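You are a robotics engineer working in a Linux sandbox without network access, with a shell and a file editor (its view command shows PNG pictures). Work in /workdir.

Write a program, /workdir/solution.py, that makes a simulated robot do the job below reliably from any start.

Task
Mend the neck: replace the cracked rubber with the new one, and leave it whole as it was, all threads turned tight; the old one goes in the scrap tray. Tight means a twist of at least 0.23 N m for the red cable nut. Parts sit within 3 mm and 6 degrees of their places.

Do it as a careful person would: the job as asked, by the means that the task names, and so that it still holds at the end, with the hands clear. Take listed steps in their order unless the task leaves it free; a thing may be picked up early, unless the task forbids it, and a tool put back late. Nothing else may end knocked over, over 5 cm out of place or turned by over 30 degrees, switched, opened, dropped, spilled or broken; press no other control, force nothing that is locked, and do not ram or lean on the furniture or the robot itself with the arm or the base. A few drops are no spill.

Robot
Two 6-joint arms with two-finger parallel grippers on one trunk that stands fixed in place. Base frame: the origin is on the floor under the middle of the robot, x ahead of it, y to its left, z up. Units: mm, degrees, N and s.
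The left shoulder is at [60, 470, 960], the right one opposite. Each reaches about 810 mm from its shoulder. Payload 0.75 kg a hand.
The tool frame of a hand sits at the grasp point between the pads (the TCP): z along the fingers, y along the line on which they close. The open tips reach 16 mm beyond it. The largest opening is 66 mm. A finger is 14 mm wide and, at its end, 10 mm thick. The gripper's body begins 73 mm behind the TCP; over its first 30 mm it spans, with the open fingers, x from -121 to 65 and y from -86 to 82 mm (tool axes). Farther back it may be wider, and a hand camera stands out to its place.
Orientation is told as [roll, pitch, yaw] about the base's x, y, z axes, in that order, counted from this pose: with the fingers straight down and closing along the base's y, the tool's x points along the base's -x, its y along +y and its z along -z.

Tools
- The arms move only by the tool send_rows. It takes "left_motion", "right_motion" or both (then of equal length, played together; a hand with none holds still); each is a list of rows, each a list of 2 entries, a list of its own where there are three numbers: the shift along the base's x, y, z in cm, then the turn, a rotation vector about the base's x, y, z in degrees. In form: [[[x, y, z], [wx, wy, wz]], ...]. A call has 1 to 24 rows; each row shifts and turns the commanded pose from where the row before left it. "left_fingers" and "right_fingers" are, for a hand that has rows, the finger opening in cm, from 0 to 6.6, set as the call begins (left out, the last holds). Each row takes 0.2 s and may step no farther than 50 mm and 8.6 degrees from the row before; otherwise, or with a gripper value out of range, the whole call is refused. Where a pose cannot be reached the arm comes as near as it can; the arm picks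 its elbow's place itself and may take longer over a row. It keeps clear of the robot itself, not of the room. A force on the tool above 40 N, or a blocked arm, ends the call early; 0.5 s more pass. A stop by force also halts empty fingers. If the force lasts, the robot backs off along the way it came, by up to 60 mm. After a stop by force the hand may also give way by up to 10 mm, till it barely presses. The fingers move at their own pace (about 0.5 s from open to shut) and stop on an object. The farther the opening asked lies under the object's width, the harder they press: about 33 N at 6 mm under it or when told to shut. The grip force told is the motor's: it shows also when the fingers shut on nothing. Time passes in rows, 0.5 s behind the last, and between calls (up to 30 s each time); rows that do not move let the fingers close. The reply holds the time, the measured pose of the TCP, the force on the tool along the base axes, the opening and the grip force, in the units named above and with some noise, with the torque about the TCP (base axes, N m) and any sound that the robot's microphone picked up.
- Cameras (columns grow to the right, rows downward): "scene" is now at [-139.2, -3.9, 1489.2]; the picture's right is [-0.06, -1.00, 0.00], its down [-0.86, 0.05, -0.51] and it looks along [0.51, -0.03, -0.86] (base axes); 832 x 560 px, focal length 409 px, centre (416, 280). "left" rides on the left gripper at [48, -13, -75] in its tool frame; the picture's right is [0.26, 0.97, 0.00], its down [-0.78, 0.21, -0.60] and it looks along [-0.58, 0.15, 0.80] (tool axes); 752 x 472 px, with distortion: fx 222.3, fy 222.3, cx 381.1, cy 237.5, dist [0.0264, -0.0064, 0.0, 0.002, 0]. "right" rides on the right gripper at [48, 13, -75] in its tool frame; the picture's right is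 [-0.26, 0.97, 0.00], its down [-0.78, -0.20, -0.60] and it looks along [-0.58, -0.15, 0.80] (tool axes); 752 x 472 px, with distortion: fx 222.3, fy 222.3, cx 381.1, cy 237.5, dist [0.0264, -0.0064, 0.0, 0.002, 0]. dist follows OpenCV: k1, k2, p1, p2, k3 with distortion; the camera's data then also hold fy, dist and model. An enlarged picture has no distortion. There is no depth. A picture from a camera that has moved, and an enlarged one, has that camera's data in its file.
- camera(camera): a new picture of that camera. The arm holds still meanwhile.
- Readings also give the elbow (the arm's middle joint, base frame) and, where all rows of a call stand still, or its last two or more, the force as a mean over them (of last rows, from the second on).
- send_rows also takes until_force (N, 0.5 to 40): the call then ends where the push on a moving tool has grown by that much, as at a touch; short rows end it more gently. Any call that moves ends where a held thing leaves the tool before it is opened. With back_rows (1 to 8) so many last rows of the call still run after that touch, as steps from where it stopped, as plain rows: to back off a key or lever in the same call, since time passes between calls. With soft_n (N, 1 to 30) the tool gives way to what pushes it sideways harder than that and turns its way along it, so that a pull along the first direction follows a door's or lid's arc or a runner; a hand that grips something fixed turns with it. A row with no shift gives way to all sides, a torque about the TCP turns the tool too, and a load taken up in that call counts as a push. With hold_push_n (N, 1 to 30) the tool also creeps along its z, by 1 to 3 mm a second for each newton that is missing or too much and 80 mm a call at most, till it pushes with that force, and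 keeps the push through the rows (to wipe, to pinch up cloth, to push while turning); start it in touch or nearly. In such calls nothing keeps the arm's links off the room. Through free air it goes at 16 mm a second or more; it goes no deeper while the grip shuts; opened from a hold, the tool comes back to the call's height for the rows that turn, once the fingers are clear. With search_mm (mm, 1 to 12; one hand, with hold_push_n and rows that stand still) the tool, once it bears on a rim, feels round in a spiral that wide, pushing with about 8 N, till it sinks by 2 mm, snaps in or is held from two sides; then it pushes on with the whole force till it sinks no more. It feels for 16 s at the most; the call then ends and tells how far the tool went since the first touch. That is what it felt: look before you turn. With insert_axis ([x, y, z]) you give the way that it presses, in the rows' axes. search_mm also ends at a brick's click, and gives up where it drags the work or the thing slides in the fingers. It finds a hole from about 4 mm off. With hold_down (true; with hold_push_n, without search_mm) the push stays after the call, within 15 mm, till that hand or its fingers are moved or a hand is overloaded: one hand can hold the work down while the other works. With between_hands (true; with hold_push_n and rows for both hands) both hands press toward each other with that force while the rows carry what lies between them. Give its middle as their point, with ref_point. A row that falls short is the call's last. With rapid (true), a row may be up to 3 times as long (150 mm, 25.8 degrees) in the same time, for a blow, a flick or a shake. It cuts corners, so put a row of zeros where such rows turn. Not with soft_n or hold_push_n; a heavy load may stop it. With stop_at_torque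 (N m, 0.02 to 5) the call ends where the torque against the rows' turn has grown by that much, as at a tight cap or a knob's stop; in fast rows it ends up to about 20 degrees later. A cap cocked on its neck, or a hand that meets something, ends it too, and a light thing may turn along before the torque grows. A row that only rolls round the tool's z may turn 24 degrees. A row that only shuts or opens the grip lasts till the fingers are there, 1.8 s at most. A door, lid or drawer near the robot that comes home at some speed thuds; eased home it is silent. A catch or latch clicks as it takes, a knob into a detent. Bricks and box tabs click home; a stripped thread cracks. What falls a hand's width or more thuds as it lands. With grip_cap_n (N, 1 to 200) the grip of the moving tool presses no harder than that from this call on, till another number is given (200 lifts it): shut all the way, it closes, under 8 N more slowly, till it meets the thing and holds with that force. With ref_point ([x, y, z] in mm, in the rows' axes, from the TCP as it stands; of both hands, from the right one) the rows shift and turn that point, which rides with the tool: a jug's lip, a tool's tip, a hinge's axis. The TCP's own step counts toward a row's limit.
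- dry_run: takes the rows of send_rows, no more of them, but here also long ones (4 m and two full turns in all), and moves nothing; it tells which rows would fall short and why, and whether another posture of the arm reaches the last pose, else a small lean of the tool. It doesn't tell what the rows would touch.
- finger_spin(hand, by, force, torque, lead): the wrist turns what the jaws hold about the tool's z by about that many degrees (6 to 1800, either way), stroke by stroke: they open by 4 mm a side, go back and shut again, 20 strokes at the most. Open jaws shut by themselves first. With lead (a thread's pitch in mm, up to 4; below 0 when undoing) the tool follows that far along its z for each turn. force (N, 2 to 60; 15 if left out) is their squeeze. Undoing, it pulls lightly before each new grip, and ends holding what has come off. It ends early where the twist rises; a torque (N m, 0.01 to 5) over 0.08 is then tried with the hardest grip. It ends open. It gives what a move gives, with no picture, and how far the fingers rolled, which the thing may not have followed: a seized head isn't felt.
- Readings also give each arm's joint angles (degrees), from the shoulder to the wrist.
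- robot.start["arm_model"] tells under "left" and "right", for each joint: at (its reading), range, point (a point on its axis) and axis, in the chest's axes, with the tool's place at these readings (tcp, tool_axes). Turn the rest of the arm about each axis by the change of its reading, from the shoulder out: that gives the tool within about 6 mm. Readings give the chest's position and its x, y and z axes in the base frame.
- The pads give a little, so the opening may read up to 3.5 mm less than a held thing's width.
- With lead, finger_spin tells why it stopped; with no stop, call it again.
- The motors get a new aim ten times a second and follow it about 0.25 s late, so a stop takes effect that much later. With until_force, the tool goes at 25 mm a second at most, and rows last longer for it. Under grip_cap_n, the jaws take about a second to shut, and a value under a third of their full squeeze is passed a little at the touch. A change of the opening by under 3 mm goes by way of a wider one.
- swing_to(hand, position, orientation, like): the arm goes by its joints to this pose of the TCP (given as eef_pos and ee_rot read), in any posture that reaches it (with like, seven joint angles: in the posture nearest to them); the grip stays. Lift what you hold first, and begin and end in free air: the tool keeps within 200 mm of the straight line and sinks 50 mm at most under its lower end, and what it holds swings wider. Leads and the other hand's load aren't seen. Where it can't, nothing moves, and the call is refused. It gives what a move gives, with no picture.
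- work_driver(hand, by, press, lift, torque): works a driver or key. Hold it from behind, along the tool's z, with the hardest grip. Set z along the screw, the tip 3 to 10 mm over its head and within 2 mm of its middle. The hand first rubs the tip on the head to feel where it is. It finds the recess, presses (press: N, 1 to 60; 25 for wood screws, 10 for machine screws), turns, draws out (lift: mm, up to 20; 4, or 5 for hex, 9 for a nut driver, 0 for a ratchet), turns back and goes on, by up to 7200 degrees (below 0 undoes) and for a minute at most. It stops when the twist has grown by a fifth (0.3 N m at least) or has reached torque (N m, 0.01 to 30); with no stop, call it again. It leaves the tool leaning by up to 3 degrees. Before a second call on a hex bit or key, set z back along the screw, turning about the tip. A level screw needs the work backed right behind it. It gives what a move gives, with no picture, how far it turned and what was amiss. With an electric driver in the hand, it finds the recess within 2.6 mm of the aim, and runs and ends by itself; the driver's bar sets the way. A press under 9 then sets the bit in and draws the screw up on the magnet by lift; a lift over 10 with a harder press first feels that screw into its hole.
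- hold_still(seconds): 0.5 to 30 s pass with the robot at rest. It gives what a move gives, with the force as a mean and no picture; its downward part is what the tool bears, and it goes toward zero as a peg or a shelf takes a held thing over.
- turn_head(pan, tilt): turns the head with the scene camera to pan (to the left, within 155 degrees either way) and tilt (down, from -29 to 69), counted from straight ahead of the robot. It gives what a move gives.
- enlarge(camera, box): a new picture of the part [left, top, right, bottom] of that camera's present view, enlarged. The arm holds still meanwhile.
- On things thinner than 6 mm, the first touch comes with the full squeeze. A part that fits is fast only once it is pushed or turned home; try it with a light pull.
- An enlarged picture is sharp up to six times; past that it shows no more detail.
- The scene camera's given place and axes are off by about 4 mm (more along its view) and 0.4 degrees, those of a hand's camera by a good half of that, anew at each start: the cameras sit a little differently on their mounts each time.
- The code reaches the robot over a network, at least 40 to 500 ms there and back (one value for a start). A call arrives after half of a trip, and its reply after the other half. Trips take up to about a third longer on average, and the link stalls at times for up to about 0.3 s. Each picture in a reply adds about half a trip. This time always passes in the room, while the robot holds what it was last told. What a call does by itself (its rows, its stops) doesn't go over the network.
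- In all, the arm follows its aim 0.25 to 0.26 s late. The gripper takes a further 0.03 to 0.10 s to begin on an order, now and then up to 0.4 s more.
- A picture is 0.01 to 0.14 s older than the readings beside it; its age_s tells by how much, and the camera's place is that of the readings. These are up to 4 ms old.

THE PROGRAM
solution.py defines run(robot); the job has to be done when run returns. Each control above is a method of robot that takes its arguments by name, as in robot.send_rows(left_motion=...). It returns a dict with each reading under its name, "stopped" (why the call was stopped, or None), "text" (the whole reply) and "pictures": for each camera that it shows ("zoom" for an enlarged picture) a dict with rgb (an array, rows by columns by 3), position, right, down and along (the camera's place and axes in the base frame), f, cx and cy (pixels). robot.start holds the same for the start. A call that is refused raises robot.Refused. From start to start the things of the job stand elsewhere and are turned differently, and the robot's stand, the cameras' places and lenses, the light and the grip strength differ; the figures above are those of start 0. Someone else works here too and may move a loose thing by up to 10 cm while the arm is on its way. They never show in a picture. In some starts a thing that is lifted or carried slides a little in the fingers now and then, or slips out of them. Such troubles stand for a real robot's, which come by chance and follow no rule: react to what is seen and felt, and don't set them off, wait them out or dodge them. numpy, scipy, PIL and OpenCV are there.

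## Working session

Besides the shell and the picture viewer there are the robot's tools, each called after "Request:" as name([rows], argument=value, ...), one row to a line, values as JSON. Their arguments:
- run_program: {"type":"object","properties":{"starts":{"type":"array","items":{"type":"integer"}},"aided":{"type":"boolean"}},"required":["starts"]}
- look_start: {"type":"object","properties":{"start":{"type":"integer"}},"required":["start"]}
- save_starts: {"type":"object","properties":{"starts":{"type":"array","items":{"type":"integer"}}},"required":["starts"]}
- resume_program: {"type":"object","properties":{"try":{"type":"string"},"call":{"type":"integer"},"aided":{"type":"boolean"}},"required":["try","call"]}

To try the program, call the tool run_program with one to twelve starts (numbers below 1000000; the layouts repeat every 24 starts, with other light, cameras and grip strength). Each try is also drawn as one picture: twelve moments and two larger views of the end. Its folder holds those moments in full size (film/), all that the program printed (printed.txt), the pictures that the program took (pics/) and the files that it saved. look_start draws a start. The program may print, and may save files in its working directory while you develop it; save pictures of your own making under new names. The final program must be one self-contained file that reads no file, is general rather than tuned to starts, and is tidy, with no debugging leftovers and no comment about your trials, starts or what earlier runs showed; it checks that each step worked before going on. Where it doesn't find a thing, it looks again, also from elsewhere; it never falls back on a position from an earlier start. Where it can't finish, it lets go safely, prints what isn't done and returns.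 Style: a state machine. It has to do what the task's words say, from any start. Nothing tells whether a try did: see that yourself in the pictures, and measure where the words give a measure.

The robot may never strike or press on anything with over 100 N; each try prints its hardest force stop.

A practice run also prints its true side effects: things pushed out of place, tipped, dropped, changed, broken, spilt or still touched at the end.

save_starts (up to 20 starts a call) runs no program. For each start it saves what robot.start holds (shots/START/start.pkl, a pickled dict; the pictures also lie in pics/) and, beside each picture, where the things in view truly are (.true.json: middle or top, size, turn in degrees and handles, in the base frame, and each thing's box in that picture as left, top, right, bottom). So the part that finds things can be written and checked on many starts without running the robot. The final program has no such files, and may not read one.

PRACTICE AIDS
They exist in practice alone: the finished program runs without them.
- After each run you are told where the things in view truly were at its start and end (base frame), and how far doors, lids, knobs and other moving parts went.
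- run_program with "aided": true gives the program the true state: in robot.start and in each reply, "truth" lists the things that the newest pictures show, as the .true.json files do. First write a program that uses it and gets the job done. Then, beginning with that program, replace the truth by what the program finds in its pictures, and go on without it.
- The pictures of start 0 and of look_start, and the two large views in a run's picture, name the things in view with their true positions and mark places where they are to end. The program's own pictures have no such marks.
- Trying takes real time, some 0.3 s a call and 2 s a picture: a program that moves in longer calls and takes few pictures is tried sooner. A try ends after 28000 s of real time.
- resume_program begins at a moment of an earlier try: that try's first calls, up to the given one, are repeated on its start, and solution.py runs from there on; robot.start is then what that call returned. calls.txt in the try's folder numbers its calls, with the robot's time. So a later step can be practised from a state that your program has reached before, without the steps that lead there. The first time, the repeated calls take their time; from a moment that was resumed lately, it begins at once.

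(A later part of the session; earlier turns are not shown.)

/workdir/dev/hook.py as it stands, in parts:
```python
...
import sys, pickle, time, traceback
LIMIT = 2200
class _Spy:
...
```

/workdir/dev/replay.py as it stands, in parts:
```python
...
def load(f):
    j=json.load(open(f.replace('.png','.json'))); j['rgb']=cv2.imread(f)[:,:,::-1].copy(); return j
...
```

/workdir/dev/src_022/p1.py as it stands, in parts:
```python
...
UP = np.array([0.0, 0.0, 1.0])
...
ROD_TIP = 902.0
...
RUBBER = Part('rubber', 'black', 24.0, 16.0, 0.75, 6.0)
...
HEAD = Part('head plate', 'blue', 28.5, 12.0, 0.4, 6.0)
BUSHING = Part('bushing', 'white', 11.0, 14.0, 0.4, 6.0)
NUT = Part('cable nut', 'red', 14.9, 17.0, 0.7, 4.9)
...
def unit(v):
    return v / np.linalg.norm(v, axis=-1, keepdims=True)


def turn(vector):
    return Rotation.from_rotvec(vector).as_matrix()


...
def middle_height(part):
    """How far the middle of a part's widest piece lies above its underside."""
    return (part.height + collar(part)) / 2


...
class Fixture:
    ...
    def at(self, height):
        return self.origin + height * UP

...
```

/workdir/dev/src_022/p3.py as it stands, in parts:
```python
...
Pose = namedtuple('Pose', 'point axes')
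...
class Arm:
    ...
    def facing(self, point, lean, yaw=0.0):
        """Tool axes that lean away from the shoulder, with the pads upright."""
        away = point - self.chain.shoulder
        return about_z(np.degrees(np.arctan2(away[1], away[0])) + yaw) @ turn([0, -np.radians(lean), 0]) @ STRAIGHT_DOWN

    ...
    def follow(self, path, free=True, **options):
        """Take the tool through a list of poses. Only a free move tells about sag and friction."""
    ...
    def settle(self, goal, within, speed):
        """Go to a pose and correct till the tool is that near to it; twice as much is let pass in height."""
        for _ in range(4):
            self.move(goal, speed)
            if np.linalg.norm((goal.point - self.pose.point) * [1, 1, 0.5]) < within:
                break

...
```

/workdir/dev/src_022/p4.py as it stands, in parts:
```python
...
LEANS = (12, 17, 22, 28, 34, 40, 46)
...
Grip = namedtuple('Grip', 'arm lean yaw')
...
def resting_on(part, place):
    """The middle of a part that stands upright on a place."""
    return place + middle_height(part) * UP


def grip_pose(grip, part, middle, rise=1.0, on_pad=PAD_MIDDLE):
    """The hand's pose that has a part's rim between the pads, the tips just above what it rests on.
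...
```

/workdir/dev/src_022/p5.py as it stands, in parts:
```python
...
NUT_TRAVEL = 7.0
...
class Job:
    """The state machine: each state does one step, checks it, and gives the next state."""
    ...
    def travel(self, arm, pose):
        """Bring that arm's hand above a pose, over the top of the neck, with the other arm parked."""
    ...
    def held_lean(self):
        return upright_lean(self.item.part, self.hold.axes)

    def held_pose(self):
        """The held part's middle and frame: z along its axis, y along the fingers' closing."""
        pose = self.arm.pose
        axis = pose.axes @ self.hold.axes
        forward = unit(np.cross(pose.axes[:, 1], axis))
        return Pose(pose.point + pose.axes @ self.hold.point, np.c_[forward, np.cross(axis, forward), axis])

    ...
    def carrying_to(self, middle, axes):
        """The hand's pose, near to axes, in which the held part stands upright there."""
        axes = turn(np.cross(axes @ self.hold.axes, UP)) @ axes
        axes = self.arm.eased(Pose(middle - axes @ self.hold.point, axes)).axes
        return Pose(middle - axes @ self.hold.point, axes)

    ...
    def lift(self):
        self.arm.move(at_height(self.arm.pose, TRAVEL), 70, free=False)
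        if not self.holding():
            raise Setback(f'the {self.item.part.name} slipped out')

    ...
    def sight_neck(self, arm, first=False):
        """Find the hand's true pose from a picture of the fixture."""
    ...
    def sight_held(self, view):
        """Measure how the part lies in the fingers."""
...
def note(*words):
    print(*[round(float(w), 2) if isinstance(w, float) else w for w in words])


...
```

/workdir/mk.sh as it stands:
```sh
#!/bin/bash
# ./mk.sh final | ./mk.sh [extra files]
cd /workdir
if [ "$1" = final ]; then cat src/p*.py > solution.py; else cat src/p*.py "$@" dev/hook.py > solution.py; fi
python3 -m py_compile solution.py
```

```bash
cd /workdir && cat > dev/wr.py <<'E'
import pickle,sys,glob,numpy as np
np.set_printoptions(precision=1,suppress=True,linewidth=200)
rows=[]
for d in sorted(sum([glob.glob(f'/workdir/runs/{r}_start*') for r in sys.argv[1:]],[])):
    L=pickle.load(open(d+'/log.pkl','rb')); txt=open(d+'/log.txt').read().splitlines()
    rod=np.array([t for t in L[0]['truth'] if t['name']=='neck disc'][0]['centre'])*[1,1,0]
    W={int(l.split()[0]):l for l in txt if ' wriggle ' in l}
    for c,l in W.items():
        if c-1 in W: continue
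        name=l.split('wriggle ')[1].split('[')[0].split(); depth=float(name[-1]); name=' '.join(name[:-1])
        e=L[c]; side='left' if 'left_motion' in e['call'][1] else 'right'
        sh=np.array([60,470 if side=='left' else -470,0]); away=(rod-sh); r=np.linalg.norm(away); away/=r; tang=np.cross([0,0,1],away)
        def part(e):
            p=np.array(e[side+'_eef_pos']); T=[t for t in e['truth'] if name.split()[-1] in t['name'] and 'centre' in t and t['centre'][2]>885]
            return np.array(min(T,key=lambda t:np.linalg.norm(t['centre']-p))['centre'])-rod
        try: a,b=part(L[c-1]),part(e)
        except ValueError: continue
        ok=depth>(3.5 if 'nut' in name else 6)
        ok2=ok or (c+1 in W and float(W[c+1].split('[')[0].split()[-1])>(3.5 if 'nut' in name else 6))
        rows.append((name,r,a@away,a@tang,ok,ok2))
        if not ok: print(d[-11:],c,side,name,int(r),'before',np.array([a@away,a@tang,a[2]]),'after',np.array([b@away,b@tang,b[2]]),ok2)
for n in sorted(set(r[0] for r in rows)):
    R=np.array([r[1:] for r in rows if r[0]==n],float); print(n,len(R),'first ok %.2f second %.2f'%(R[:,3].mean(),R[:,4].mean()),'offset mean',R[:,1:3].mean(0),'sd',R[:,1:3].std(0))
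E
python3 dev/wr.py 021 022; ls dev
```

```text
021_start35 228 right rubber 549 before [  1.4  -0.2 914. ] after [  4.  -2. 911.] False
021_start35 234 right rubber 549 before [  1.6   1.2 919. ] after [  4.   3. 911.] False
021_start35 240 right rubber 549 before [  1.8   2.6 918. ] after [  2.6   3.2 911. ] False
021_start41 243 right rubber 472 before [  1.5   1.4 916. ] after [  5.    3.4 911. ] False
021_start41 249 right rubber 472 before [  2.2   2.1 917. ] after [  3.6   3.4 911. ] False
021_start41 255 right rubber 472 before [  2.1   0.6 917. ] after [  2.9   2.8 911. ] False
022_start25 268 left head plate 546 before [ -0.    1.4 912. ] after [  6.3   2.3 909. ] False
022_start25 274 left head plate 546 before [  1.4   1.5 911. ] after [  7.    1.6 909. ] False
022_start27 328 left cable nut 581 before [  0.8   2.1 914. ] after [  3.6   2.  911. ] False
022_start27 334 left cable nut 581 before [  0.8   2.1 913. ] after [  4.3   1.3 912. ] False
022_start34 173 left rubber 510 before [  0.7  -0.7 914. ] after [  4.9  -2.3 911. ] False
022_start34 307 left cable nut 510 before [  0.6  -2.1 914. ] after [  4.9  -2.3 911. ] False
022_start34 314 left cable nut 510 before [  1.3  -2.9 914. ] after [  5.6  -1.6 911. ] False
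022_start39 263 left bushing 510 before [  3.6   0.6 913. ] after [  7.1   1.1 910. ] False
022_start43 285 left cable nut 510 before [  0.7  -0.7 912. ] after [  6.3  -1.  911. ] False
bushing 25 first ok 0.96 second 0.96 offset mean [0.  0.3] sd [1.7 1.2]
cable nut 29 first ok 0.83 second 0.83 offset mean [-0.1  0.1] sd [1.3 1.6]
head plate 26 first ok 0.92 second 0.92 offset mean [0.1 0.5] sd [1.2 1.2]
neck disc 24 first ok 1.00 second 1.00 offset mean [-0.1  0.4] sd [1.2 1.2]
rubber 57 first ok 0.88 second 0.88 offset mean [-0.4  0.4] sd [1.5 1.1]
a1.py
a2.py
a3.py
a4.py
a5.py
a6.py
a7.py
a8.py
acc.py
acc2.py
arm0.py
base.py
e1.py
e2.py
e3.py
e4.py
e5.py
e6.py
grab_fetch.py
grab_held.py
grab_moves.py
grab_neck.py
held2.py
heldlib.py
hook.py
kin.py
kin2.py
lg.sh
lib.py
mont.py
necklib.py
plan_sim.py
replay.py
src_013
src_014
src_015
src_019
src_021
src_022
stats.py
summ.py
t_cast.py
t_col.py
t_lab.py
t_loose.py
tr.py
tt.py
tumlib.py
v0.py
v1.py
v2.py
wr.py
x1.py
x2.py
x_drop.py
x_grem.py
x_post.py
xm.py
```

```bash
cd /workdir && cat > dev/x_ins.py <<'E'

# ---- insertion experiment
_rng = np.random.default_rng(5)
_done = Counter()
def _spiral(arm, path_points, goal_axes, radius, rate=1.0):
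    rows = len(path_points); path = []
    for row, p in enumerate(path_points, 1):
        pose, size = Pose(p, goal_axes), radius * min(row, rows - row, 2) / 2
        swing = turn(size / arm.chain.hand * np.array([np.cos(row * rate), np.sin(row * rate), 0]))
        wrist = arm.chain.wrist(pose)
        path.append(Pose(wrist + swing @ (pose.point - wrist), swing @ pose.axes))
    arm.follow(path, free=False)
STRATS = dict(A=(2.2, 0, 0), B=(0, 0, 0), C=(2.2, 0.7, 4), D=(1.0, 0.5, 3), E=(0, 0.5, 3))
def _trial(self, name):
    arm, part, rod = self.arm, self.item.part, self.fixture
    place = rod.place(self.item.level) + (NUT_TRAVEL * UP if part is NUT else 0)
    lean = self.held_lean()
    err = np.r_[_rng.normal(0, 0.5, 2), 0]
    inward = unit((arm.chain.shoulder - rod.origin) * [1, 1, 0])
    axes, over_tip = arm.facing(rod.origin, lean), resting_on(part, rod.at(ROD_TIP + 3))
    radius, in0, in1 = STRATS[name]
    above = self.carrying_to(over_tip + err + in0 * inward, axes)
    arm.settle(above, 1.5, 60)
    entered = self.carrying_to(rod.at(max(over_tip[2] - 16, place[2] - 4)) + err + in1 * inward, axes)
    start = arm.pose.point if name in 'AB' else np.r_[above.point[:2], arm.pose.point[2]]
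    pts = []
    for k in range(1, 21):
        p = start + (entered.point - start) * k / 20
        if name not in 'AB':
            s = np.clip((above.point[2] - 3 - p[2]) / (above.point[2] - 3 - entered.point[2]), 0, 1)
            p[:2] = above.point[:2] + s * (entered.point - above.point)[:2]
        pts.append(p)
    _spiral(arm, pts, entered.axes, radius)
    depth = ROD_TIP - self.held_pose().point[2] + middle_height(part)
    ok = depth > (3.5 if part is NUT else 6)
    off = self.held_pose().point - rod.origin
    note('TRIAL', name, part.name.split()[-1], int(ok), depth, -off @ inward, off @ np.cross(inward, UP))
    self.lift()
    return ok
_carry = Job.carry
def carry(self):
    part = self.item.part
    want = {NUT: 50, BUSHING: 20, HEAD: 30, RUBBER: 30}.get(part, 0)
    look = True
    while _done[part] < want:
        if look:
            self.travel(self.arm, Pose(self.fixture.origin, self.arm.facing(self.fixture.origin, max(self.held_lean(), LEANS[0]))))
            self.sight_held(self.sight_neck(self.arm))
            if not -3 < self.held_lean() < 28 or abs(self.hold.point[0] - 3) > 6:
                break
        name = list(STRATS)[_done[part] % len(STRATS)]; _done[part] += 1
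        look = not _trial(self, name) or _done[part] % 7 == 0
    if part is RUBBER:
        return None
    return _carry(self)
Job.carry = carry
E
./mk.sh dev/x_ins.py && cat > dev/ins.py <<'E'
import sys,glob,numpy as np,collections
R=collections.defaultdict(list)
for d in sorted(sum([glob.glob(f'/workdir/runs/{r}_start*') for r in sys.argv[1:]],[])):
    s=''
    for l in open(d+'/log.txt'):
        if 'TRIAL' in l:
            w=l.split(); R[w[3],w[4]].append([float(x) for x in w[5:]]); s+=w[3] if w[5]=='0' else '.'
        if 'Setback' in l or 'Error' in l: s+='!'
    print(d[-7:],s)
for n in sorted(set(k[0] for k in R)):
    print(n,' '.join('%s %d/%d'%(p,sum(r[0] for r in R[n,p]),len(R[n,p])) for p in ('nut','bushing','plate','rubber')),'| all %.2f'%np.mean([r[0] for k in R if k[0]==n for r in R[k]]),
      'miss at',np.round(np.mean([r[1:4] for k in R if k[0]==n for r in R[k] if not r[0]] or [[0,0,0]],0),1))
E
```

```text
(no output)
```

Request:
run_program(starts=[25,27,34,35])

```text
start 25: the program ran to its end; ended at 967 s after 414 calls; force stops 0; side effects: neck rubber4 is still touched; picture: runs/023_start25/film.png
truly, at the start (base frame, mm): rubber middle [435.0, 73.0, 780.0], turned -90.0 degrees; neck disc middle [435.0, 73.0, 792.0], turned -90.0 degrees; rubber middle [435.0, 73.0, 805.0], turned -90.0 degrees; neck disc middle [435.0, 73.0, 817.0], turned -90.0 degrees; rubber middle [307.0, 40.0, 748.0], turned 131.0 degrees; neck disc middle [435.0, 73.0, 842.0], turned -90.0 degrees; rubber middle [435.0, 73.0, 855.0], turned -90.0 degrees; blue head plate middle [435.0, 73.0, 869.0], turned -90.0 degrees; cable bushing middle [435.0, 73.0, 882.0], turned -90.0 degrees; red cable nut middle [435.0, 73.0, 897.0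], turned -90.0 degrees; cracked rubber middle [435.0, 73.0, 830.0], turned -90.0 degrees; neck scrap top [475.0, -72.0, 744.0], turned -90.0 degrees; scrap tray middle [475.0, -72.0, 752.0], turned -90.0 degrees; brown mailer right inner wall middle [329.0, 390.0, 741.0], turned to -0.0 degrees (shut 90.0, open 0.0); load cell middle [469.0, 373.0, 758.0], turned -90.0 degrees; brown mailer right wall top middle [329.0, 417.0, 741.0], turned to -0.0 degrees (shut 90.0, open 0.0)
truly, at the end (base frame, mm): rubber middle [435.0, 73.0, 780.0], turned -90.0 degrees; neck disc middle [435.0, 73.0, 792.0], turned -90.0 degrees; rubber middle [435.0, 73.0, 805.0], turned -90.0 degrees; neck disc middle [435.0, 73.0, 817.0], turned -90.0 degrees; rubber middle [307.0, 40.0, 748.0], turned 131.0 degrees; neck disc middle [435.0, 73.0, 842.0], turned -90.0 degrees; rubber middle [434.0, 75.0, 936.0], turned -90.0 degrees; blue head plate middle [436.0, 219.0, 746.0], turned -130.0 degrees; cable bushing middle [544.0, 172.0, 747.0], turned -74.0 degrees; red cable nut middle [505.0, 202.0, 748.0], turned 4.0 degrees; cracked rubber middle [435.0, 73.0, 830.0], turned -90.0 degrees; neck scrap top [475.0, -72.0, 744.0], turned -90.0 degrees; scrap tray middle [475.0, -72.0, 752.0], turned -90.0 degrees; leaflet middle [729.0, 84.0, 873.0], turned -98.0 degrees; load cell middle [469.0, 373.0, 758.0], turned -90.0 degrees; brown mailer right inner wall middle [329.0, 390.0, 741.0], turned to -0.0 degrees (shut 90.0, open 0.0)
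truly, parts that move: brown mailer right inner wall turns from 90 (shut) to 0 (open) degrees: -0 at the start, -0 to -0 on the way, -0 at the end; brown mailer right wall top turns from 90 (shut) to 0 (open) degrees: -0 at the start, -0 to -0 on the way, -0 at the end; brown mailer right front ear turns from 90 (shut) to 0 (open) degrees: -0 at the start, -0 to -0 on the way, -0 at the end; brown mailer right outer wall turns from 90 (shut) to 0 (open) degrees: -0 at the start, -0 to -0 on the way, -0 at the end; brown mailer right lid wing turns from 90 (shut) to 0 (open) degrees: 0 at the start, 0 to 0 on the way, 0 at the end; brown mailer right back ear turns from 90 (shut) to 0 (open) degrees: 0 at the start, 0 to 0 on the way, 0 at the end
410 t956 TRIAL D rubber 1 12.55 -0.63 -0.34
413 t965 TRIAL E rubber 1 10.38 -0.66 -0.47

start 27: the program ran to its end; ended at 1316 s after 575 calls; force stops 0; side effects: neck rubber4 is still touched; picture: runs/023_start27/film.png
truly, at the start (base frame, mm): rubber middle [485.0, 73.0, 780.0], turned -90.0 degrees; neck disc middle [485.0, 73.0, 792.0], turned -90.0 degrees; rubber middle [485.0, 73.0, 805.0], turned -90.0 degrees; neck disc middle [485.0, 73.0, 817.0], turned -90.0 degrees; rubber middle [368.0, 256.0, 748.0], turned 126.0 degrees; neck disc middle [485.0, 73.0, 842.0], turned -90.0 degrees; rubber middle [485.0, 73.0, 855.0], turned -90.0 degrees; blue head plate middle [485.0, 73.0, 869.0], turned -90.0 degrees; cable bushing middle [485.0, 73.0, 882.0], turned -90.0 degrees; red cable nut middle [485.0, 73.0, 897.0], turned -90.0 degrees; cracked rubber middle [485.0, 73.0, 830.0], turned -90.0 degrees; neck scrap top [525.0, -72.0, 744.0], turned -90.0 degrees; brown mailer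 right inner wall middle [379.0, 390.0, 741.0], turned to -0.0 degrees (shut 90.0, open 0.0); load cell middle [519.0, 373.0, 758.0], turned -90.0 degrees; brown mailer right wall top middle [379.0, 417.0, 741.0], turned to -0.0 degrees (shut 90.0, open 0.0); brown mailer right outer wall middle [379.0, 445.0, 741.0], turned to -0.0 degrees (shut 90.0, open 0.0)
truly, at the end (base frame, mm): rubber middle [485.0, 73.0, 780.0], turned -90.0 degrees; neck disc middle [485.0, 73.0, 792.0], turned -90.0 degrees; rubber middle [485.0, 73.0, 805.0], turned -90.0 degrees; neck disc middle [485.0, 73.0, 817.0], turned -90.0 degrees; rubber middle [368.0, 256.0, 748.0], turned 126.0 degrees; neck disc middle [485.0, 73.0, 842.0], turned -90.0 degrees; rubber middle [485.0, 73.0, 932.0], turned -93.0 degrees; blue head plate middle [367.0, 163.0, 746.0], turned -95.0 degrees; cable bushing middle [474.0, 225.0, 747.0], turned -82.0 degrees; red cable nut middle [425.0, 213.0, 748.0], turned 154.0 degrees; cracked rubber middle [485.0, 73.0, 830.0], turned -90.0 degrees; neck scrap top [525.0, -72.0, 744.0], turned -90.0 degrees; scrap tray middle [525.0, -72.0, 752.0], turned -90.0 degrees; leaflet middle [766.0, 91.0, 873.0], turned -85.0 degrees; load cell middle [519.0, 373.0, 758.0], turned -90.0 degrees; brown mailer right inner wall middle [379.0, 390.0, 741.0], turned to -0.0 degrees (shut 90.0, open 0.0)
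truly, parts that move: brown mailer right inner wall turns from 90 (shut) to 0 (open) degrees: -0 at the start, -0 to -0 on the way, -0 at the end; brown mailer right wall top turns from 90 (shut) to 0 (open) degrees: -0 at the start, -0 to -0 on the way, -0 at the end; brown mailer right outer wall turns from 90 (shut) to 0 (open) degrees: -0 at the start, -0 to -0 on the way, -0 at the end; brown mailer right front ear turns from 90 (shut) to 0 (open) degrees: -0 at the start, -0 to -0 on the way, -0 at the end; brown mailer right back ear turns from 90 (shut) to 0 (open) degrees: 0 at the start, 0 to 0 on the way, 0 at the end
571 t1304 held rubber [ 0. -0.  0.] [ 0.  -0.2 57. ] 2.52
574 t1314 TRIAL E rubber 0 5.97 -0.45 -0.92

start 34: the program ran to its end; ended at 1093 s after 478 calls; force stops 0; side effects: neck rubber4 is still touched; picture: runs/023_start34/film.png
truly, at the start (base frame, mm): rubber middle [435.0, 123.0, 780.0], turned -90.0 degrees; neck disc middle [435.0, 123.0, 792.0], turned -90.0 degrees; rubber middle [435.0, 123.0, 805.0], turned -90.0 degrees; neck disc middle [435.0, 123.0, 817.0], turned -90.0 degrees; rubber middle [308.0, 92.0, 748.0], turned -55.0 degrees; neck disc middle [435.0, 123.0, 842.0], turned -90.0 degrees; rubber middle [435.0, 123.0, 855.0], turned -90.0 degrees; blue head plate middle [435.0, 123.0, 869.0], turned -90.0 degrees; cable bushing middle [435.0, 123.0, 882.0], turned -90.0 degrees; red cable nut middle [435.0, 123.0, 897.0], turned -90.0 degrees; cracked rubber middle [435.0, 123.0, 830.0], turned -90.0 degrees; neck scrap top [475.0, -22.0, 744.0], turned -90.0 degrees; load cell middle [469.0, 423.0, 758.0], turned -90.0 degrees; brown mailer right inner wall middle [329.0,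 440.0, 741.0], turned to -0.0 degrees (shut 90.0, open 0.0); brown mailer right wall top middle [329.0, 467.0, 741.0], turned to -0.0 degrees (shut 90.0, open 0.0); brown mailer right outer wall middle [329.0, 495.0, 741.0], turned to -0.0 degrees (shut 90.0, open 0.0)
truly, at the end (base frame, mm): rubber middle [435.0, 123.0, 780.0], turned -90.0 degrees; neck disc middle [435.0, 123.0, 792.0], turned -90.0 degrees; rubber middle [435.0, 123.0, 805.0], turned -90.0 degrees; neck disc middle [435.0, 123.0, 817.0], turned -90.0 degrees; rubber middle [308.0, 92.0, 748.0], turned -55.0 degrees; neck disc middle [435.0, 123.0, 842.0], turned -90.0 degrees; rubber middle [435.0, 123.0, 932.0], turned -91.0 degrees; blue head plate middle [524.0, 240.0, 746.0], turned -105.0 degrees; cable bushing middle [337.0, 8.0, 747.0], turned -108.0 degrees; red cable nut middle [377.0, -21.0, 748.0], turned -22.0 degrees; cracked rubber middle [435.0, 123.0, 830.0], turned -90.0 degrees; neck scrap top [475.0, -22.0, 744.0], turned -90.0 degrees; scrap tray middle [475.0, -22.0, 752.0], turned -90.0 degrees; leaflet middle [679.0, 126.0, 873.0], turned -90.0 degrees; load cell middle [469.0, 423.0, 758.0], turned -90.0 degrees; brown mailer right inner wall middle [329.0, 440.0, 741.0], turned to -0.0 degrees (shut 90.0, open 0.0)
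truly, parts that move: brown mailer right inner wall turns from 90 (shut) to 0 (open) degrees: -0 at the start, -0 to -0 on the way, -0 at the end; brown mailer right wall top turns from 90 (shut) to 0 (open) degrees: -0 at the start, -0 to -0 on the way, -0 at the end; brown mailer right outer wall turns from 90 (shut) to 0 (open) degrees: -0 at the start, -0 to -0 on the way, -0 at the end; brown mailer right front ear turns from 90 (shut) to 0 (open) degrees: -0 at the start, -0 to -0 on the way, -0 at the end; brown mailer right lid wing turns from 90 (shut) to 0 (open) degrees: 0 at the start, 0 to 0 on the way, 0 at the end
474 t1082 TRIAL D rubber 1 11.79 -1.29 1.13
477 t1091 TRIAL E rubber 1 12.25 -0.65 0.65

start 35: the program ran to its end; ended at 1051 s after 445 calls; force stops 0; side effects: neck rubber4 is still touched; picture: runs/023_start35/film.png
truly, at the start (base frame, mm): rubber middle [385.0, -27.0, 780.0], turned -90.0 degrees; neck disc middle [385.0, -27.0, 792.0], turned -90.0 degrees; rubber middle [385.0, -27.0, 805.0], turned -90.0 degrees; neck disc middle [385.0, -27.0, 817.0], turned -90.0 degrees; rubber middle [497.0, 41.0, 748.0], turned -30.0 degrees; neck disc middle [385.0, -27.0, 842.0], turned -90.0 degrees; rubber middle [385.0, -27.0, 855.0], turned -90.0 degrees; blue head plate middle [385.0, -27.0, 869.0], turned -90.0 degrees; cable bushing middle [385.0, -27.0, 882.0], turned -90.0 degrees; red cable nut middle [385.0, -27.0, 897.0], turned -90.0 degrees; cracked rubber middle [385.0, -27.0, 830.0], turned -90.0 degrees; neck scrap top [348.0, 118.0, 744.0], turned -70.0 degrees; scrap tray middle [348.0, 118.0, 752.0], turned -70.0 degrees; load cell middle [419.0, 273.0, 758.0], turned -90.0 degrees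; brown mailer right inner wall middle [279.0, 290.0, 741.0], turned to -0.0 degrees (shut 90.0, open 0.0); brown mailer right wall top middle [279.0, 317.0, 741.0], turned to -0.0 degrees (shut 90.0, open 0.0)
truly, at the end (base frame, mm): rubber middle [385.0, -27.0, 780.0], turned -90.0 degrees; neck disc middle [385.0, -27.0, 792.0], turned -90.0 degrees; rubber middle [385.0, -27.0, 805.0], turned -90.0 degrees; neck disc middle [385.0, -27.0, 817.0], turned -90.0 degrees; rubber middle [497.0, 41.0, 748.0], turned -30.0 degrees; neck disc middle [385.0, -27.0, 842.0], turned -90.0 degrees; rubber middle [385.0, -27.0, 935.0], turned -90.0 degrees; blue head plate middle [326.0, -167.0, 746.0], turned -95.0 degrees; cable bushing middle [406.0, -177.0, 747.0], turned -102.0 degrees; red cable nut middle [454.0, -157.0, 748.0], turned 162.0 degrees; cracked rubber middle [385.0, -27.0, 830.0], turned -90.0 degrees; neck scrap top [348.0, 118.0, 744.0], turned -70.0 degrees; scrap tray middle [348.0, 118.0, 752.0], turned -70.0 degrees; leaflet middle [665.0, -9.0, 873.0], turned -89.0 degrees; brown mailer right front ear middle [212.0, 354.0, 741.0], turned to -0.0 degrees (shut 90.0, open 0.0); brown mailer middle [279.0, 443.0, 741.0], turned -90.0 degrees
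truly, parts that move: brown mailer right inner wall turns from 90 (shut) to 0 (open) degrees: -0 at the start, -0 to -0 on the way, -0 at the end; brown mailer right wall top turns from 90 (shut) to 0 (open) degrees: -0 at the start, -0 to -0 on the way, -0 at the end; brown mailer right front ear turns from 90 (shut) to 0 (open) degrees: -0 at the start, -0 to -0 on the way, -0 at the end; brown mailer right outer wall turns from 90 (shut) to 0 (open) degrees: -0 at the start, -0 to -0 on the way, -0 at the end; brown mailer front wall turns from 90 (shut) to 0 (open) degrees: 0 at the start, 0 to 0 on the way, 0 at the end
441 t1040 TRIAL D rubber 1 12.35 -0.65 0.14
444 t1049 TRIAL E rubber 1 10.62 -0.93 0.19
```

```bash
cd /workdir && python3 dev/ins.py 023; grep -h "TRIAL . [a-z]* 0 " runs/023_start*/log.txt | cut -d' ' -f4- | sort | column -c 160; grep -h Setback runs/023_start*/log.txt | cut -c1-120
```

```text
start25 ...D...........B........................B..C..................B.....C..
start27 .....A..........B...A...........B.D...C.E.......C......E..............E..CD...C.E..CD...C.E..C.E...DE
start34 .!.C..!...D..B.DA....A................C...B.......A...............B.............
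start35 .B................................................................................
A nut 8/10 bushing 14/16 plate 19/19 rubber 23/24 | all 0.93 miss at [-0.2  2.6 -1.4]
B nut 6/9 bushing 14/16 plate 17/19 rubber 22/24 | all 0.87 miss at [ 1.1  2.3 -0.3]
C nut 7/8 bushing 15/16 plate 16/18 rubber 17/24 | all 0.83 miss at [ 4.7 -0.4 -0.7]
D nut 5/8 bushing 15/16 plate 18/18 rubber 21/24 | all 0.89 miss at [ 1.8 -0.  -0.9]
E nut 6/6 bushing 15/16 plate 15/17 rubber 20/24 | all 0.89 miss at [ 3.7 -0.7 -0.9]
83 t148 Setback in carry: stopped in row 6 (left hand): the held thing left the tool; the commanded pose is now the meas
132 t236 Setback in carry: stopped in row 4 (left hand): the held thing left the tool; the commanded pose is now the meabash: column: command not found
```

```bash
cd /workdir && for s in 25 27 34 35; do echo $s; grep -h "TRIAL . [a-z]* 0 " runs/023_start$s/log.txt | cut -d' ' -f4,5,7- | tr '\n' '|'; echo; grep -c "TRIAL . nut" runs/023_start$s/log.txt; done; grep -E "held cable|TRIAL . nut" runs/023_start25/log.txt | cut -c1-100;  grep -E "TRIAL . rubber" runs/023_start27/log.txt | cut -d' ' -f4,7- | tr '\n' '|'
```

```text
25
D nut 2.0 -1.8 -0.4|B bushing 2.39 2.45 -0.45|B plate 3.59 3.71 -0.37|C rubber 5.64 -0.84 -0.54|B rubber 1.59 1.57 -0.41|C rubber 5.9 -0.57 -0.27|
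4
27
A nut -1.61 2.03 -0.84|B nut 0.18 0.84 -0.56|A nut 0.92 -0.11 -1.02|B bushing 0.53 1.73 -1.07|D bushing 5.26 -0.66 -1.01|C bushing 4.73 -1.09 -1.04|E bushing 5.99 -0.93 -1.01|C plate 5.81 -0.78 -1.22|E plate 4.91 -0.76 -0.84|E plate 2.81 -0.85 -0.67|C rubber 4.85 -0.57 -0.94|D rubber 5.06 -0.39 -0.96|C rubber 5.91 -0.35 -0.95|E rubber 2.16 -0.6 -1.12|C rubber 4.25 -0.55 -1.04|D rubber 1.54 -0.81 -0.75|C rubber 5.73 -0.52 -0.79|E rubber 0.93 -1.09 -0.6|C rubber 5.86 -0.62 -1.12|E rubber 3.2 -0.31 -1.11|D rubber 1.28 -0.31 -0.86|E rubber 5.97 -0.45 -0.92|
21
34
C nut 3.37 -0.94 1.57|D nut -1.61 1.03 -1.27|B nut -0.93 5.32 1.17|D nut -0.63 2.71 -0.78|A bushing -0.42 3.09 -2.69|A bushing -0.16 6.21 -0.01|C plate 0.12 2.33 -1.26|B plate 0.01 5.88 -1.99|A rubber 0.05 1.96 -2.41|B rubber 2.27 1.12 1.03|
14
35
B nut 0.03 -1.71 -0.0|
2
91 t154 held cable nut [-0.2  0.6 -0.6] [ 1.3 -0.5 57. ] 2.28
94 t163 TRIAL A nut 1 7.11 0.67 -0.48
100 t176 TRIAL B nut 1 6.85 0.69 -0.67
103 t185 TRIAL C nut 1 5.54 -0.24 -0.31
106 t194 TRIAL D nut 0 2.0 -1.8 -0.4
109 t197 held cable nut [ 3.9 -0.1 -7.9] [ 0.6  0.7 57. ] 2.09
111 t200 held cable nut [ 0.1  0.1 -0.1] [ 0. -0. 57.] 2.4
A 12.91 -0.28 -1.25|B 13.13 -0.01 -0.85|C 4.85 -0.57 -0.94|D 5.06 -0.39 -0.96|E 8.5 -0.6 -0.95|A 14.12 0.55 -1.05|B 14.8 0.45 -0.62|C 5.91 -0.35 -0.95|D 6.53 -0.37 -0.82|E 2.16 -0.6 -1.12|A 15.49 0.29 -1.96|B 12.78 -0.23 -0.82|C 4.25 -0.55 -1.04|D 1.54 -0.81 -0.75|E 6.96 -0.54 -0.82|A 14.19 -0.16 -0.77|B 10.98 -0.49 -0.77|C 5.73 -0.52 -0.79|D 8.55 -0.3 -1.08|E 0.93 -1.09 -0.6|A 16.88 -0.05 -1.1|B 10.87 -0.35 -0.96|C 5.86 -0.62 -1.12|D 9.56 -0.27 -1.1|E 3.2 -0.31 -1.11|A 15.26 0.28 -1.21|B 14.32 -0.25 -0.9|C 8.44 -0.34 -1.1|D 1.28 -0.31 -0.86|E 5.97 -0.45 -0.92|
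```

```bash
cd /workdir && cat > dev/x_ins.py <<'E'

# ---- insertion experiment
_rng = np.random.default_rng(6)
_done = Counter()
STRATS = dict(A=(2.2, 2.2, 0, 0), F=(0, 0, 1.2, 1.2), G=(1.2, 1.2, 1.2, 1.2), H=(1.2, 1.2, 0.8, 2.5), J=(0, 2.0, 1.0, 1.8))
def _trial(self, name, err):
    arm, part, rod = self.arm, self.item.part, self.fixture
    place = rod.place(self.item.level) + (NUT_TRAVEL * UP if part is NUT else 0)
    lean = self.held_lean()
    inward = unit((arm.chain.shoulder - rod.origin) * [1, 1, 0]); side = np.cross(inward, UP)
    axes, over_tip = arm.facing(rod.origin, lean), resting_on(part, rod.at(ROD_TIP + 3))
    r_in, r_side, in0, in1 = STRATS[name]
    err = err[0] * inward + err[1] * side
    above = self.carrying_to(over_tip + err + in0 * inward, axes)
    arm.settle(above, 1.5, 60)
    entered = self.carrying_to(rod.at(max(over_tip[2] - 16, place[2] - 4)) + err, axes)
    start, path = arm.pose, []
    for k in range(1, 21):
        p = start.point + (entered.point - start.point) * k / 20
        if name != 'A':
            p[:2] = (entered.point + inward * np.interp(k, [4, 13, 20], [in0, in1, 0]))[:2]
        size = min(k, 20 - k, 2) / 2
        pose = Pose(p, entered.axes)
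        swing = turn(size / arm.chain.hand * (r_in * np.cos(k) * side + r_side * np.sin(k) * inward))
        wrist = arm.chain.wrist(pose)
        path.append(Pose(wrist + swing @ (pose.point - wrist), swing @ pose.axes))
    arm.follow(path, free=False)
    depth = ROD_TIP - self.held_pose().point[2] + middle_height(part)
    ok = depth > (3.5 if part is NUT else 6)
    off = self.held_pose().point - rod.origin
    note('TRIAL', name, part.name.split()[-1], int(ok), depth, -off @ inward, off @ side, -err @ inward, err @ side)
    self.lift()
    return ok
_carry, _plan, _due = Job.carry, Job.plan, Job.due
_WANT = {NUT: 80, BUSHING: 30, HEAD: 30, RUBBER: 30}
_cur = [None, None]
def _open():
    return _cur[0] is not None and _done[_cur[0].part] < _WANT.get(_cur[0].part, 0)
def carry(self):
    part = self.item.part; _cur[0] = self.item
    look = True
    while _open():
        if look:
            self.travel(self.arm, Pose(self.fixture.origin, self.arm.facing(self.fixture.origin, max(self.held_lean(), LEANS[0]))))
            self.sight_held(self.sight_neck(self.arm))
            lean = self.held_lean()
            if not -3 < lean < 25 or np.linalg.norm(self.carrying_to(self.fixture.at(910), self.arm.facing(self.fixture.origin, lean)).point - grip_pose(Grip(self.arm, lean, 0), part, self.fixture.at(910)).point) > 6:
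                return self.lay_down
        if _done[part] % len(STRATS) == 0:
            _cur[1] = _rng.normal(0, 0.9, 2)
        name = list(STRATS)[_done[part] % len(STRATS)]; _done[part] += 1
        look = not _trial(self, name, _cur[1]) or _done[part] % 7 == 0
    if part is RUBBER:
        return None
    return _carry(self)
def plan(self):
    if _open() and len(self.fixture.parts) == _cur[0].level:
        self.item = _cur[0]
        return self.fetch
    return _plan(self)
Job.carry, Job.plan = carry, plan
Job.due = lambda self, item: (_open() and item is _cur[0]) or _due(self, item)
E
sed -i 's/^LIMIT = 2200/LIMIT = 2600/' dev/hook.py; ./mk.sh dev/x_ins.py
```

```text
(no output)
```

Request:
run_program(starts=[25,27,34,43], aided=true)

```text
start 25: the program ran to its end; ended at 2603 s after 1133 calls; force stops 0; side effects: neck top is still touched; picture: runs/024_start25/film.png
truly, at the start (base frame, mm): rubber middle [435.0, 73.0, 780.0], turned -90.0 degrees; neck disc middle [435.0, 73.0, 792.0], turned -90.0 degrees; rubber middle [435.0, 73.0, 805.0], turned -90.0 degrees; neck disc middle [435.0, 73.0, 817.0], turned -90.0 degrees; rubber middle [307.0, 40.0, 748.0], turned 131.0 degrees; neck disc middle [435.0, 73.0, 842.0], turned -90.0 degrees; rubber middle [435.0, 73.0, 855.0], turned -90.0 degrees; blue head plate middle [435.0, 73.0, 869.0], turned -90.0 degrees; cable bushing middle [435.0, 73.0, 882.0], turned -90.0 degrees; red cable nut middle [435.0, 73.0, 897.0], turned -90.0 degrees; cracked rubber middle [435.0, 73.0, 830.0], turned -90.0 degrees; neck scrap top [475.0, -72.0, 744.0], turned -90.0 degrees; scrap tray middle [475.0, -72.0, 752.0], turned -90.0 degrees; brown mailer right inner wall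 middle [329.0, 390.0, 741.0], turned to -0.0 degrees (shut 90.0, open 0.0); load cell middle [469.0, 373.0, 758.0], turned -90.0 degrees; brown mailer right wall top middle [329.0, 417.0, 741.0], turned to -0.0 degrees (shut 90.0, open 0.0)
truly, at the end (base frame, mm): rubber middle [435.0, 73.0, 780.0], turned -90.0 degrees; neck disc middle [435.0, 73.0, 792.0], turned -90.0 degrees; rubber middle [435.0, 73.0, 805.0], turned -90.0 degrees; neck disc middle [435.0, 73.0, 817.0], turned -90.0 degrees; rubber middle [307.0, 40.0, 748.0], turned 131.0 degrees; neck disc middle [435.0, 73.0, 842.0], turned -90.0 degrees; rubber middle [435.0, 73.0, 855.0], turned -90.0 degrees; blue head plate middle [435.0, 73.0, 892.0], turned -90.0 degrees; cable bushing middle [395.0, 211.0, 747.0], turned -81.0 degrees; red cable nut middle [347.0, 190.0, 748.0], turned -62.0 degrees; cracked rubber middle [435.0, 73.0, 830.0], turned -90.0 degrees; neck scrap top [475.0, -72.0, 744.0], turned -90.0 degrees; scrap tray middle [475.0, -72.0, 752.0], turned -90.0 degrees; leaflet middle [729.0, 84.0, 873.0], turned -98.0 degrees; load cell middle [469.0, 373.0, 758.0], turned -90.0 degrees; brown mailer right inner wall middle [329.0, 390.0, 741.0], turned to -0.0 degrees (shut 90.0, open 0.0)
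truly, parts that move: brown mailer right inner wall turns from 90 (shut) to 0 (open) degrees: -0 at the start, -0 to -0 on the way, -0 at the end; brown mailer right wall top turns from 90 (shut) to 0 (open) degrees: -0 at the start, -0 to -0 on the way, -0 at the end; brown mailer right front ear turns from 90 (shut) to 0 (open) degrees: -0 at the start, -0 to -0 on the way, -0 at the end; brown mailer right outer wall turns from 90 (shut) to 0 (open) degrees: -0 at the start, -0 to -0 on the way, -0 at the end; brown mailer right lid wing turns from 90 (shut) to 0 (open) degrees: 0 at the start, 0 to 0 on the way, 0 at the end; brown mailer right back ear turns from 90 (shut) to 0 (open) degrees: 0 at the start, 0 to 0 on the way, 0 at the end
CRASH
                            ^^^^^^^^^^^^^^^^^^^^^^^^^^^^^^^^
RuntimeError: time limit

start 27: the program ran to its end; ended at 1042 s after 473 calls; force stops 0; side effects: neck nut on the floor; picture: runs/024_start27/film.png
truly, at the start (base frame, mm): rubber middle [485.0, 73.0, 780.0], turned -90.0 degrees; neck disc middle [485.0, 73.0, 792.0], turned -90.0 degrees; rubber middle [485.0, 73.0, 805.0], turned -90.0 degrees; neck disc middle [485.0, 73.0, 817.0], turned -90.0 degrees; rubber middle [368.0, 256.0, 748.0], turned 126.0 degrees; neck disc middle [485.0, 73.0, 842.0], turned -90.0 degrees; rubber middle [485.0, 73.0, 855.0], turned -90.0 degrees; blue head plate middle [485.0, 73.0, 869.0], turned -90.0 degrees; cable bushing middle [485.0, 73.0, 882.0], turned -90.0 degrees; red cable nut middle [485.0, 73.0, 897.0], turned -90.0 degrees; cracked rubber middle [485.0, 73.0, 830.0], turned -90.0 degrees; neck scrap top [525.0, -72.0, 744.0], turned -90.0 degrees; brown mailer right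 inner wall middle [379.0, 390.0, 741.0], turned to -0.0 degrees (shut 90.0, open 0.0); load cell middle [519.0, 373.0, 758.0], turned -90.0 degrees; brown mailer right wall top middle [379.0, 417.0, 741.0], turned to -0.0 degrees (shut 90.0, open 0.0); brown mailer right outer wall middle [379.0, 445.0, 741.0], turned to -0.0 degrees (shut 90.0, open 0.0)
truly, at the end (base frame, mm): rubber middle [485.0, 73.0, 780.0], turned -90.0 degrees; neck disc middle [485.0, 73.0, 792.0], turned -90.0 degrees; rubber middle [485.0, 73.0, 805.0], turned -90.0 degrees; neck disc middle [485.0, 73.0, 817.0], turned -91.0 degrees; rubber middle [368.0, 256.0, 748.0], turned 126.0 degrees; neck disc middle [485.0, 73.0, 842.0], turned -91.0 degrees; rubber middle [485.0, 72.0, 855.0], turned -91.0 degrees; blue head plate middle [485.0, 72.0, 869.0], turned -91.0 degrees; cable bushing middle [485.0, 72.0, 882.0], turned -91.0 degrees; red cable nut middle [904.0, 444.0, 15.0], turned 107.0 degrees; cracked rubber middle [485.0, 73.0, 830.0], turned -91.0 degrees; neck scrap top [525.0, -72.0, 744.0], turned -90.0 degrees; brown mailer right front ear middle [312.0, 454.0, 741.0], turned to -0.0 degrees (shut 90.0, open 0.0); brown mailer right inner wall middle [379.0, 390.0, 741.0], turned to -0.0 degrees (shut 90.0, open 0.0); brown mailer right wall top middle [379.0, 417.0, 741.0], turned to -0.0 degrees (shut 90.0, open 0.0); brown mailer right outer wall middle [379.0, 445.0, 741.0], turned to -0.0 degrees (shut 90.0, open 0.0)
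truly, parts that move: brown mailer right inner wall turns from 90 (shut) to 0 (open) degrees: -0 at the start, -0 to -0 on the way, -0 at the end; brown mailer right wall top turns from 90 (shut) to 0 (open) degrees: -0 at the start, -0 to -0 on the way, -0 at the end; brown mailer right outer wall turns from 90 (shut) to 0 (open) degrees: -0 at the start, -0 to -0 on the way, -0 at the end; brown mailer right front ear turns from 90 (shut) to 0 (open) degrees: -0 at the start, -0 to -0 on the way, -0 at the end; brown mailer right back ear turns from 90 (shut) to 0 (open) degrees: 0 at the start, 0 to 0 on the way, 0 at the end
467 t1030 == give_up
473 t1042 Not done: the cracked rubber is not in the scrap tray; the neck is not whole with the new rubber; the nut is not tight

start 34: the program ran to its end; ended at 1614 s after 730 calls; force stops 0; side effects: none; picture: runs/024_start34/film.png
truly, at the start (base frame, mm): rubber middle [435.0, 123.0, 780.0], turned -90.0 degrees; neck disc middle [435.0, 123.0, 792.0], turned -90.0 degrees; rubber middle [435.0, 123.0, 805.0], turned -90.0 degrees; neck disc middle [435.0, 123.0, 817.0], turned -90.0 degrees; rubber middle [308.0, 92.0, 748.0], turned -55.0 degrees; neck disc middle [435.0, 123.0, 842.0], turned -90.0 degrees; rubber middle [435.0, 123.0, 855.0], turned -90.0 degrees; blue head plate middle [435.0, 123.0, 869.0], turned -90.0 degrees; cable bushing middle [435.0, 123.0, 882.0], turned -90.0 degrees; red cable nut middle [435.0, 123.0, 897.0], turned -90.0 degrees; cracked rubber middle [435.0, 123.0, 830.0], turned -90.0 degrees; neck scrap top [475.0, -22.0, 744.0], turned -90.0 degrees; load cell middle [469.0, 423.0, 758.0], turned -90.0 degrees; brown mailer right inner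 wall middle [329.0, 440.0, 741.0], turned to -0.0 degrees (shut 90.0, open 0.0); brown mailer right wall top middle [329.0, 467.0, 741.0], turned to -0.0 degrees (shut 90.0, open 0.0); brown mailer right outer wall middle [329.0, 495.0, 741.0], turned to -0.0 degrees (shut 90.0, open 0.0)
truly, at the end (base frame, mm): rubber middle [435.0, 123.0, 780.0], turned -90.0 degrees; neck disc middle [435.0, 123.0, 792.0], turned -90.0 degrees; rubber middle [435.0, 123.0, 805.0], turned -90.0 degrees; neck disc middle [435.0, 123.0, 817.0], turned -90.0 degrees; rubber middle [308.0, 92.0, 748.0], turned -55.0 degrees; neck disc middle [435.0, 123.0, 842.0], turned -90.0 degrees; rubber middle [435.0, 123.0, 855.0], turned -90.0 degrees; blue head plate middle [435.0, 123.0, 869.0], turned -90.0 degrees; cable bushing middle [435.0, 123.0, 882.0], turned -90.0 degrees; red cable nut middle [435.0, 123.0, 904.0], turned -98.0 degrees; cracked rubber middle [435.0, 123.0, 830.0], turned -90.0 degrees; neck scrap top [475.0, -22.0, 744.0], turned -90.0 degrees; brown mailer right inner wall middle [329.0, 440.0, 741.0], turned to -0.0 degrees (shut 90.0, open 0.0); brown mailer right wall top middle [329.0, 467.0, 741.0], turned to -0.0 degrees (shut 90.0, open 0.0); brown mailer right front ear middle [262.0, 504.0, 741.0], turned to -0.0 degrees (shut 90.0, open 0.0); brown mailer right outer wall middle [329.0, 495.0, 741.0], turned to -0.0 degrees (shut 90.0, open 0.0)
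truly, parts that move: brown mailer right inner wall turns from 90 (shut) to 0 (open) degrees: -0 at the start, -0 to -0 on the way, -0 at the end; brown mailer right wall top turns from 90 (shut) to 0 (open) degrees: -0 at the start, -0 to -0 on the way, -0 at the end; brown mailer right outer wall turns from 90 (shut) to 0 (open) degrees: -0 at the start, -0 to -0 on the way, -0 at the end; brown mailer right front ear turns from 90 (shut) to 0 (open) degrees: -0 at the start, -0 to -0 on the way, -0 at the end; brown mailer right lid wing turns from 90 (shut) to 0 (open) degrees: 0 at the start, 0 to 0 on the way, 0 at the end
726 t1608 == give_up
730 t1614 Not done: the cracked rubber is not in the scrap tray; the neck is not whole with the new rubber; the nut is not tight

start 43: the program ran to its end; ended at 1660 s after 699 calls; force stops 0; side effects: none; picture: runs/024_start43/film.png
truly, at the start (base frame, mm): rubber middle [435.0, 123.0, 780.0], turned -90.0 degrees; neck disc middle [435.0, 123.0, 792.0], turned -90.0 degrees; rubber middle [435.0, 123.0, 805.0], turned -90.0 degrees; neck disc middle [435.0, 123.0, 817.0], turned -90.0 degrees; rubber middle [302.0, 132.0, 748.0], turned 128.0 degrees; neck disc middle [435.0, 123.0, 842.0], turned -90.0 degrees; rubber middle [435.0, 123.0, 855.0], turned -90.0 degrees; blue head plate middle [435.0, 123.0, 869.0], turned -90.0 degrees; cable bushing middle [435.0, 123.0, 882.0], turned -90.0 degrees; red cable nut middle [435.0, 123.0, 897.0], turned -90.0 degrees; cracked rubber middle [435.0, 123.0, 830.0], turned -90.0 degrees; neck scrap top [475.0, -22.0, 744.0], turned -90.0 degrees; scrap tray middle [475.0, -22.0, 752.0], turned -90.0 degrees; brown mailer right inner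 wall middle [329.0, 440.0, 741.0], turned to -0.0 degrees (shut 90.0, open 0.0)
truly, at the end (base frame, mm): rubber middle [435.0, 123.0, 780.0], turned -90.0 degrees; neck disc middle [435.0, 123.0, 792.0], turned -90.0 degrees; rubber middle [435.0, 123.0, 805.0], turned -90.0 degrees; neck disc middle [435.0, 123.0, 817.0], turned -90.0 degrees; rubber middle [302.0, 132.0, 748.0], turned 128.0 degrees; neck disc middle [435.0, 123.0, 842.0], turned -90.0 degrees; rubber middle [435.0, 123.0, 855.0], turned -90.0 degrees; blue head plate middle [435.0, 123.0, 869.0], turned -90.0 degrees; cable bushing middle [435.0, 123.0, 882.0], turned -90.0 degrees; red cable nut middle [435.0, 123.0, 904.0], turned 57.0 degrees; cracked rubber middle [435.0, 123.0, 830.0], turned -90.0 degrees; neck scrap top [475.0, -22.0, 744.0], turned -90.0 degrees; brown mailer right inner wall middle [329.0, 440.0, 741.0], turned to -0.0 degrees (shut 90.0, open 0.0); brown mailer right wall top middle [329.0, 467.0, 741.0], turned to -0.0 degrees (shut 90.0, open 0.0); brown mailer right front ear middle [262.0, 505.0, 741.0], turned to -0.0 degrees (shut 90.0, open 0.0); brown mailer right outer wall middle [329.0, 495.0, 741.0], turned to -0.0 degrees (shut 90.0, open 0.0)
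truly, parts that move: brown mailer right inner wall turns from 90 (shut) to 0 (open) degrees: -0 at the start, -0 to -0 on the way, -0 at the end; brown mailer right wall top turns from 90 (shut) to 0 (open) degrees: -0 at the start, -0 to -0 on the way, -0 at the end; brown mailer right front ear turns from 90 (shut) to 0 (open) degrees: -0 at the start, -0 to -0 on the way, -0 at the end; brown mailer right outer wall turns from 90 (shut) to 0 (open) degrees: -0 at the start, -0 to -0 on the way, -0 at the end; brown mailer right lid wing turns from 90 (shut) to 0 (open) degrees: 0 at the start, 0 to 0 on the way, 0 at the end
695 t1653 == give_up
699 t1660 Not done: the cracked rubber is not in the scrap tray; the neck is not whole with the new rubber; the nut is not tight
```

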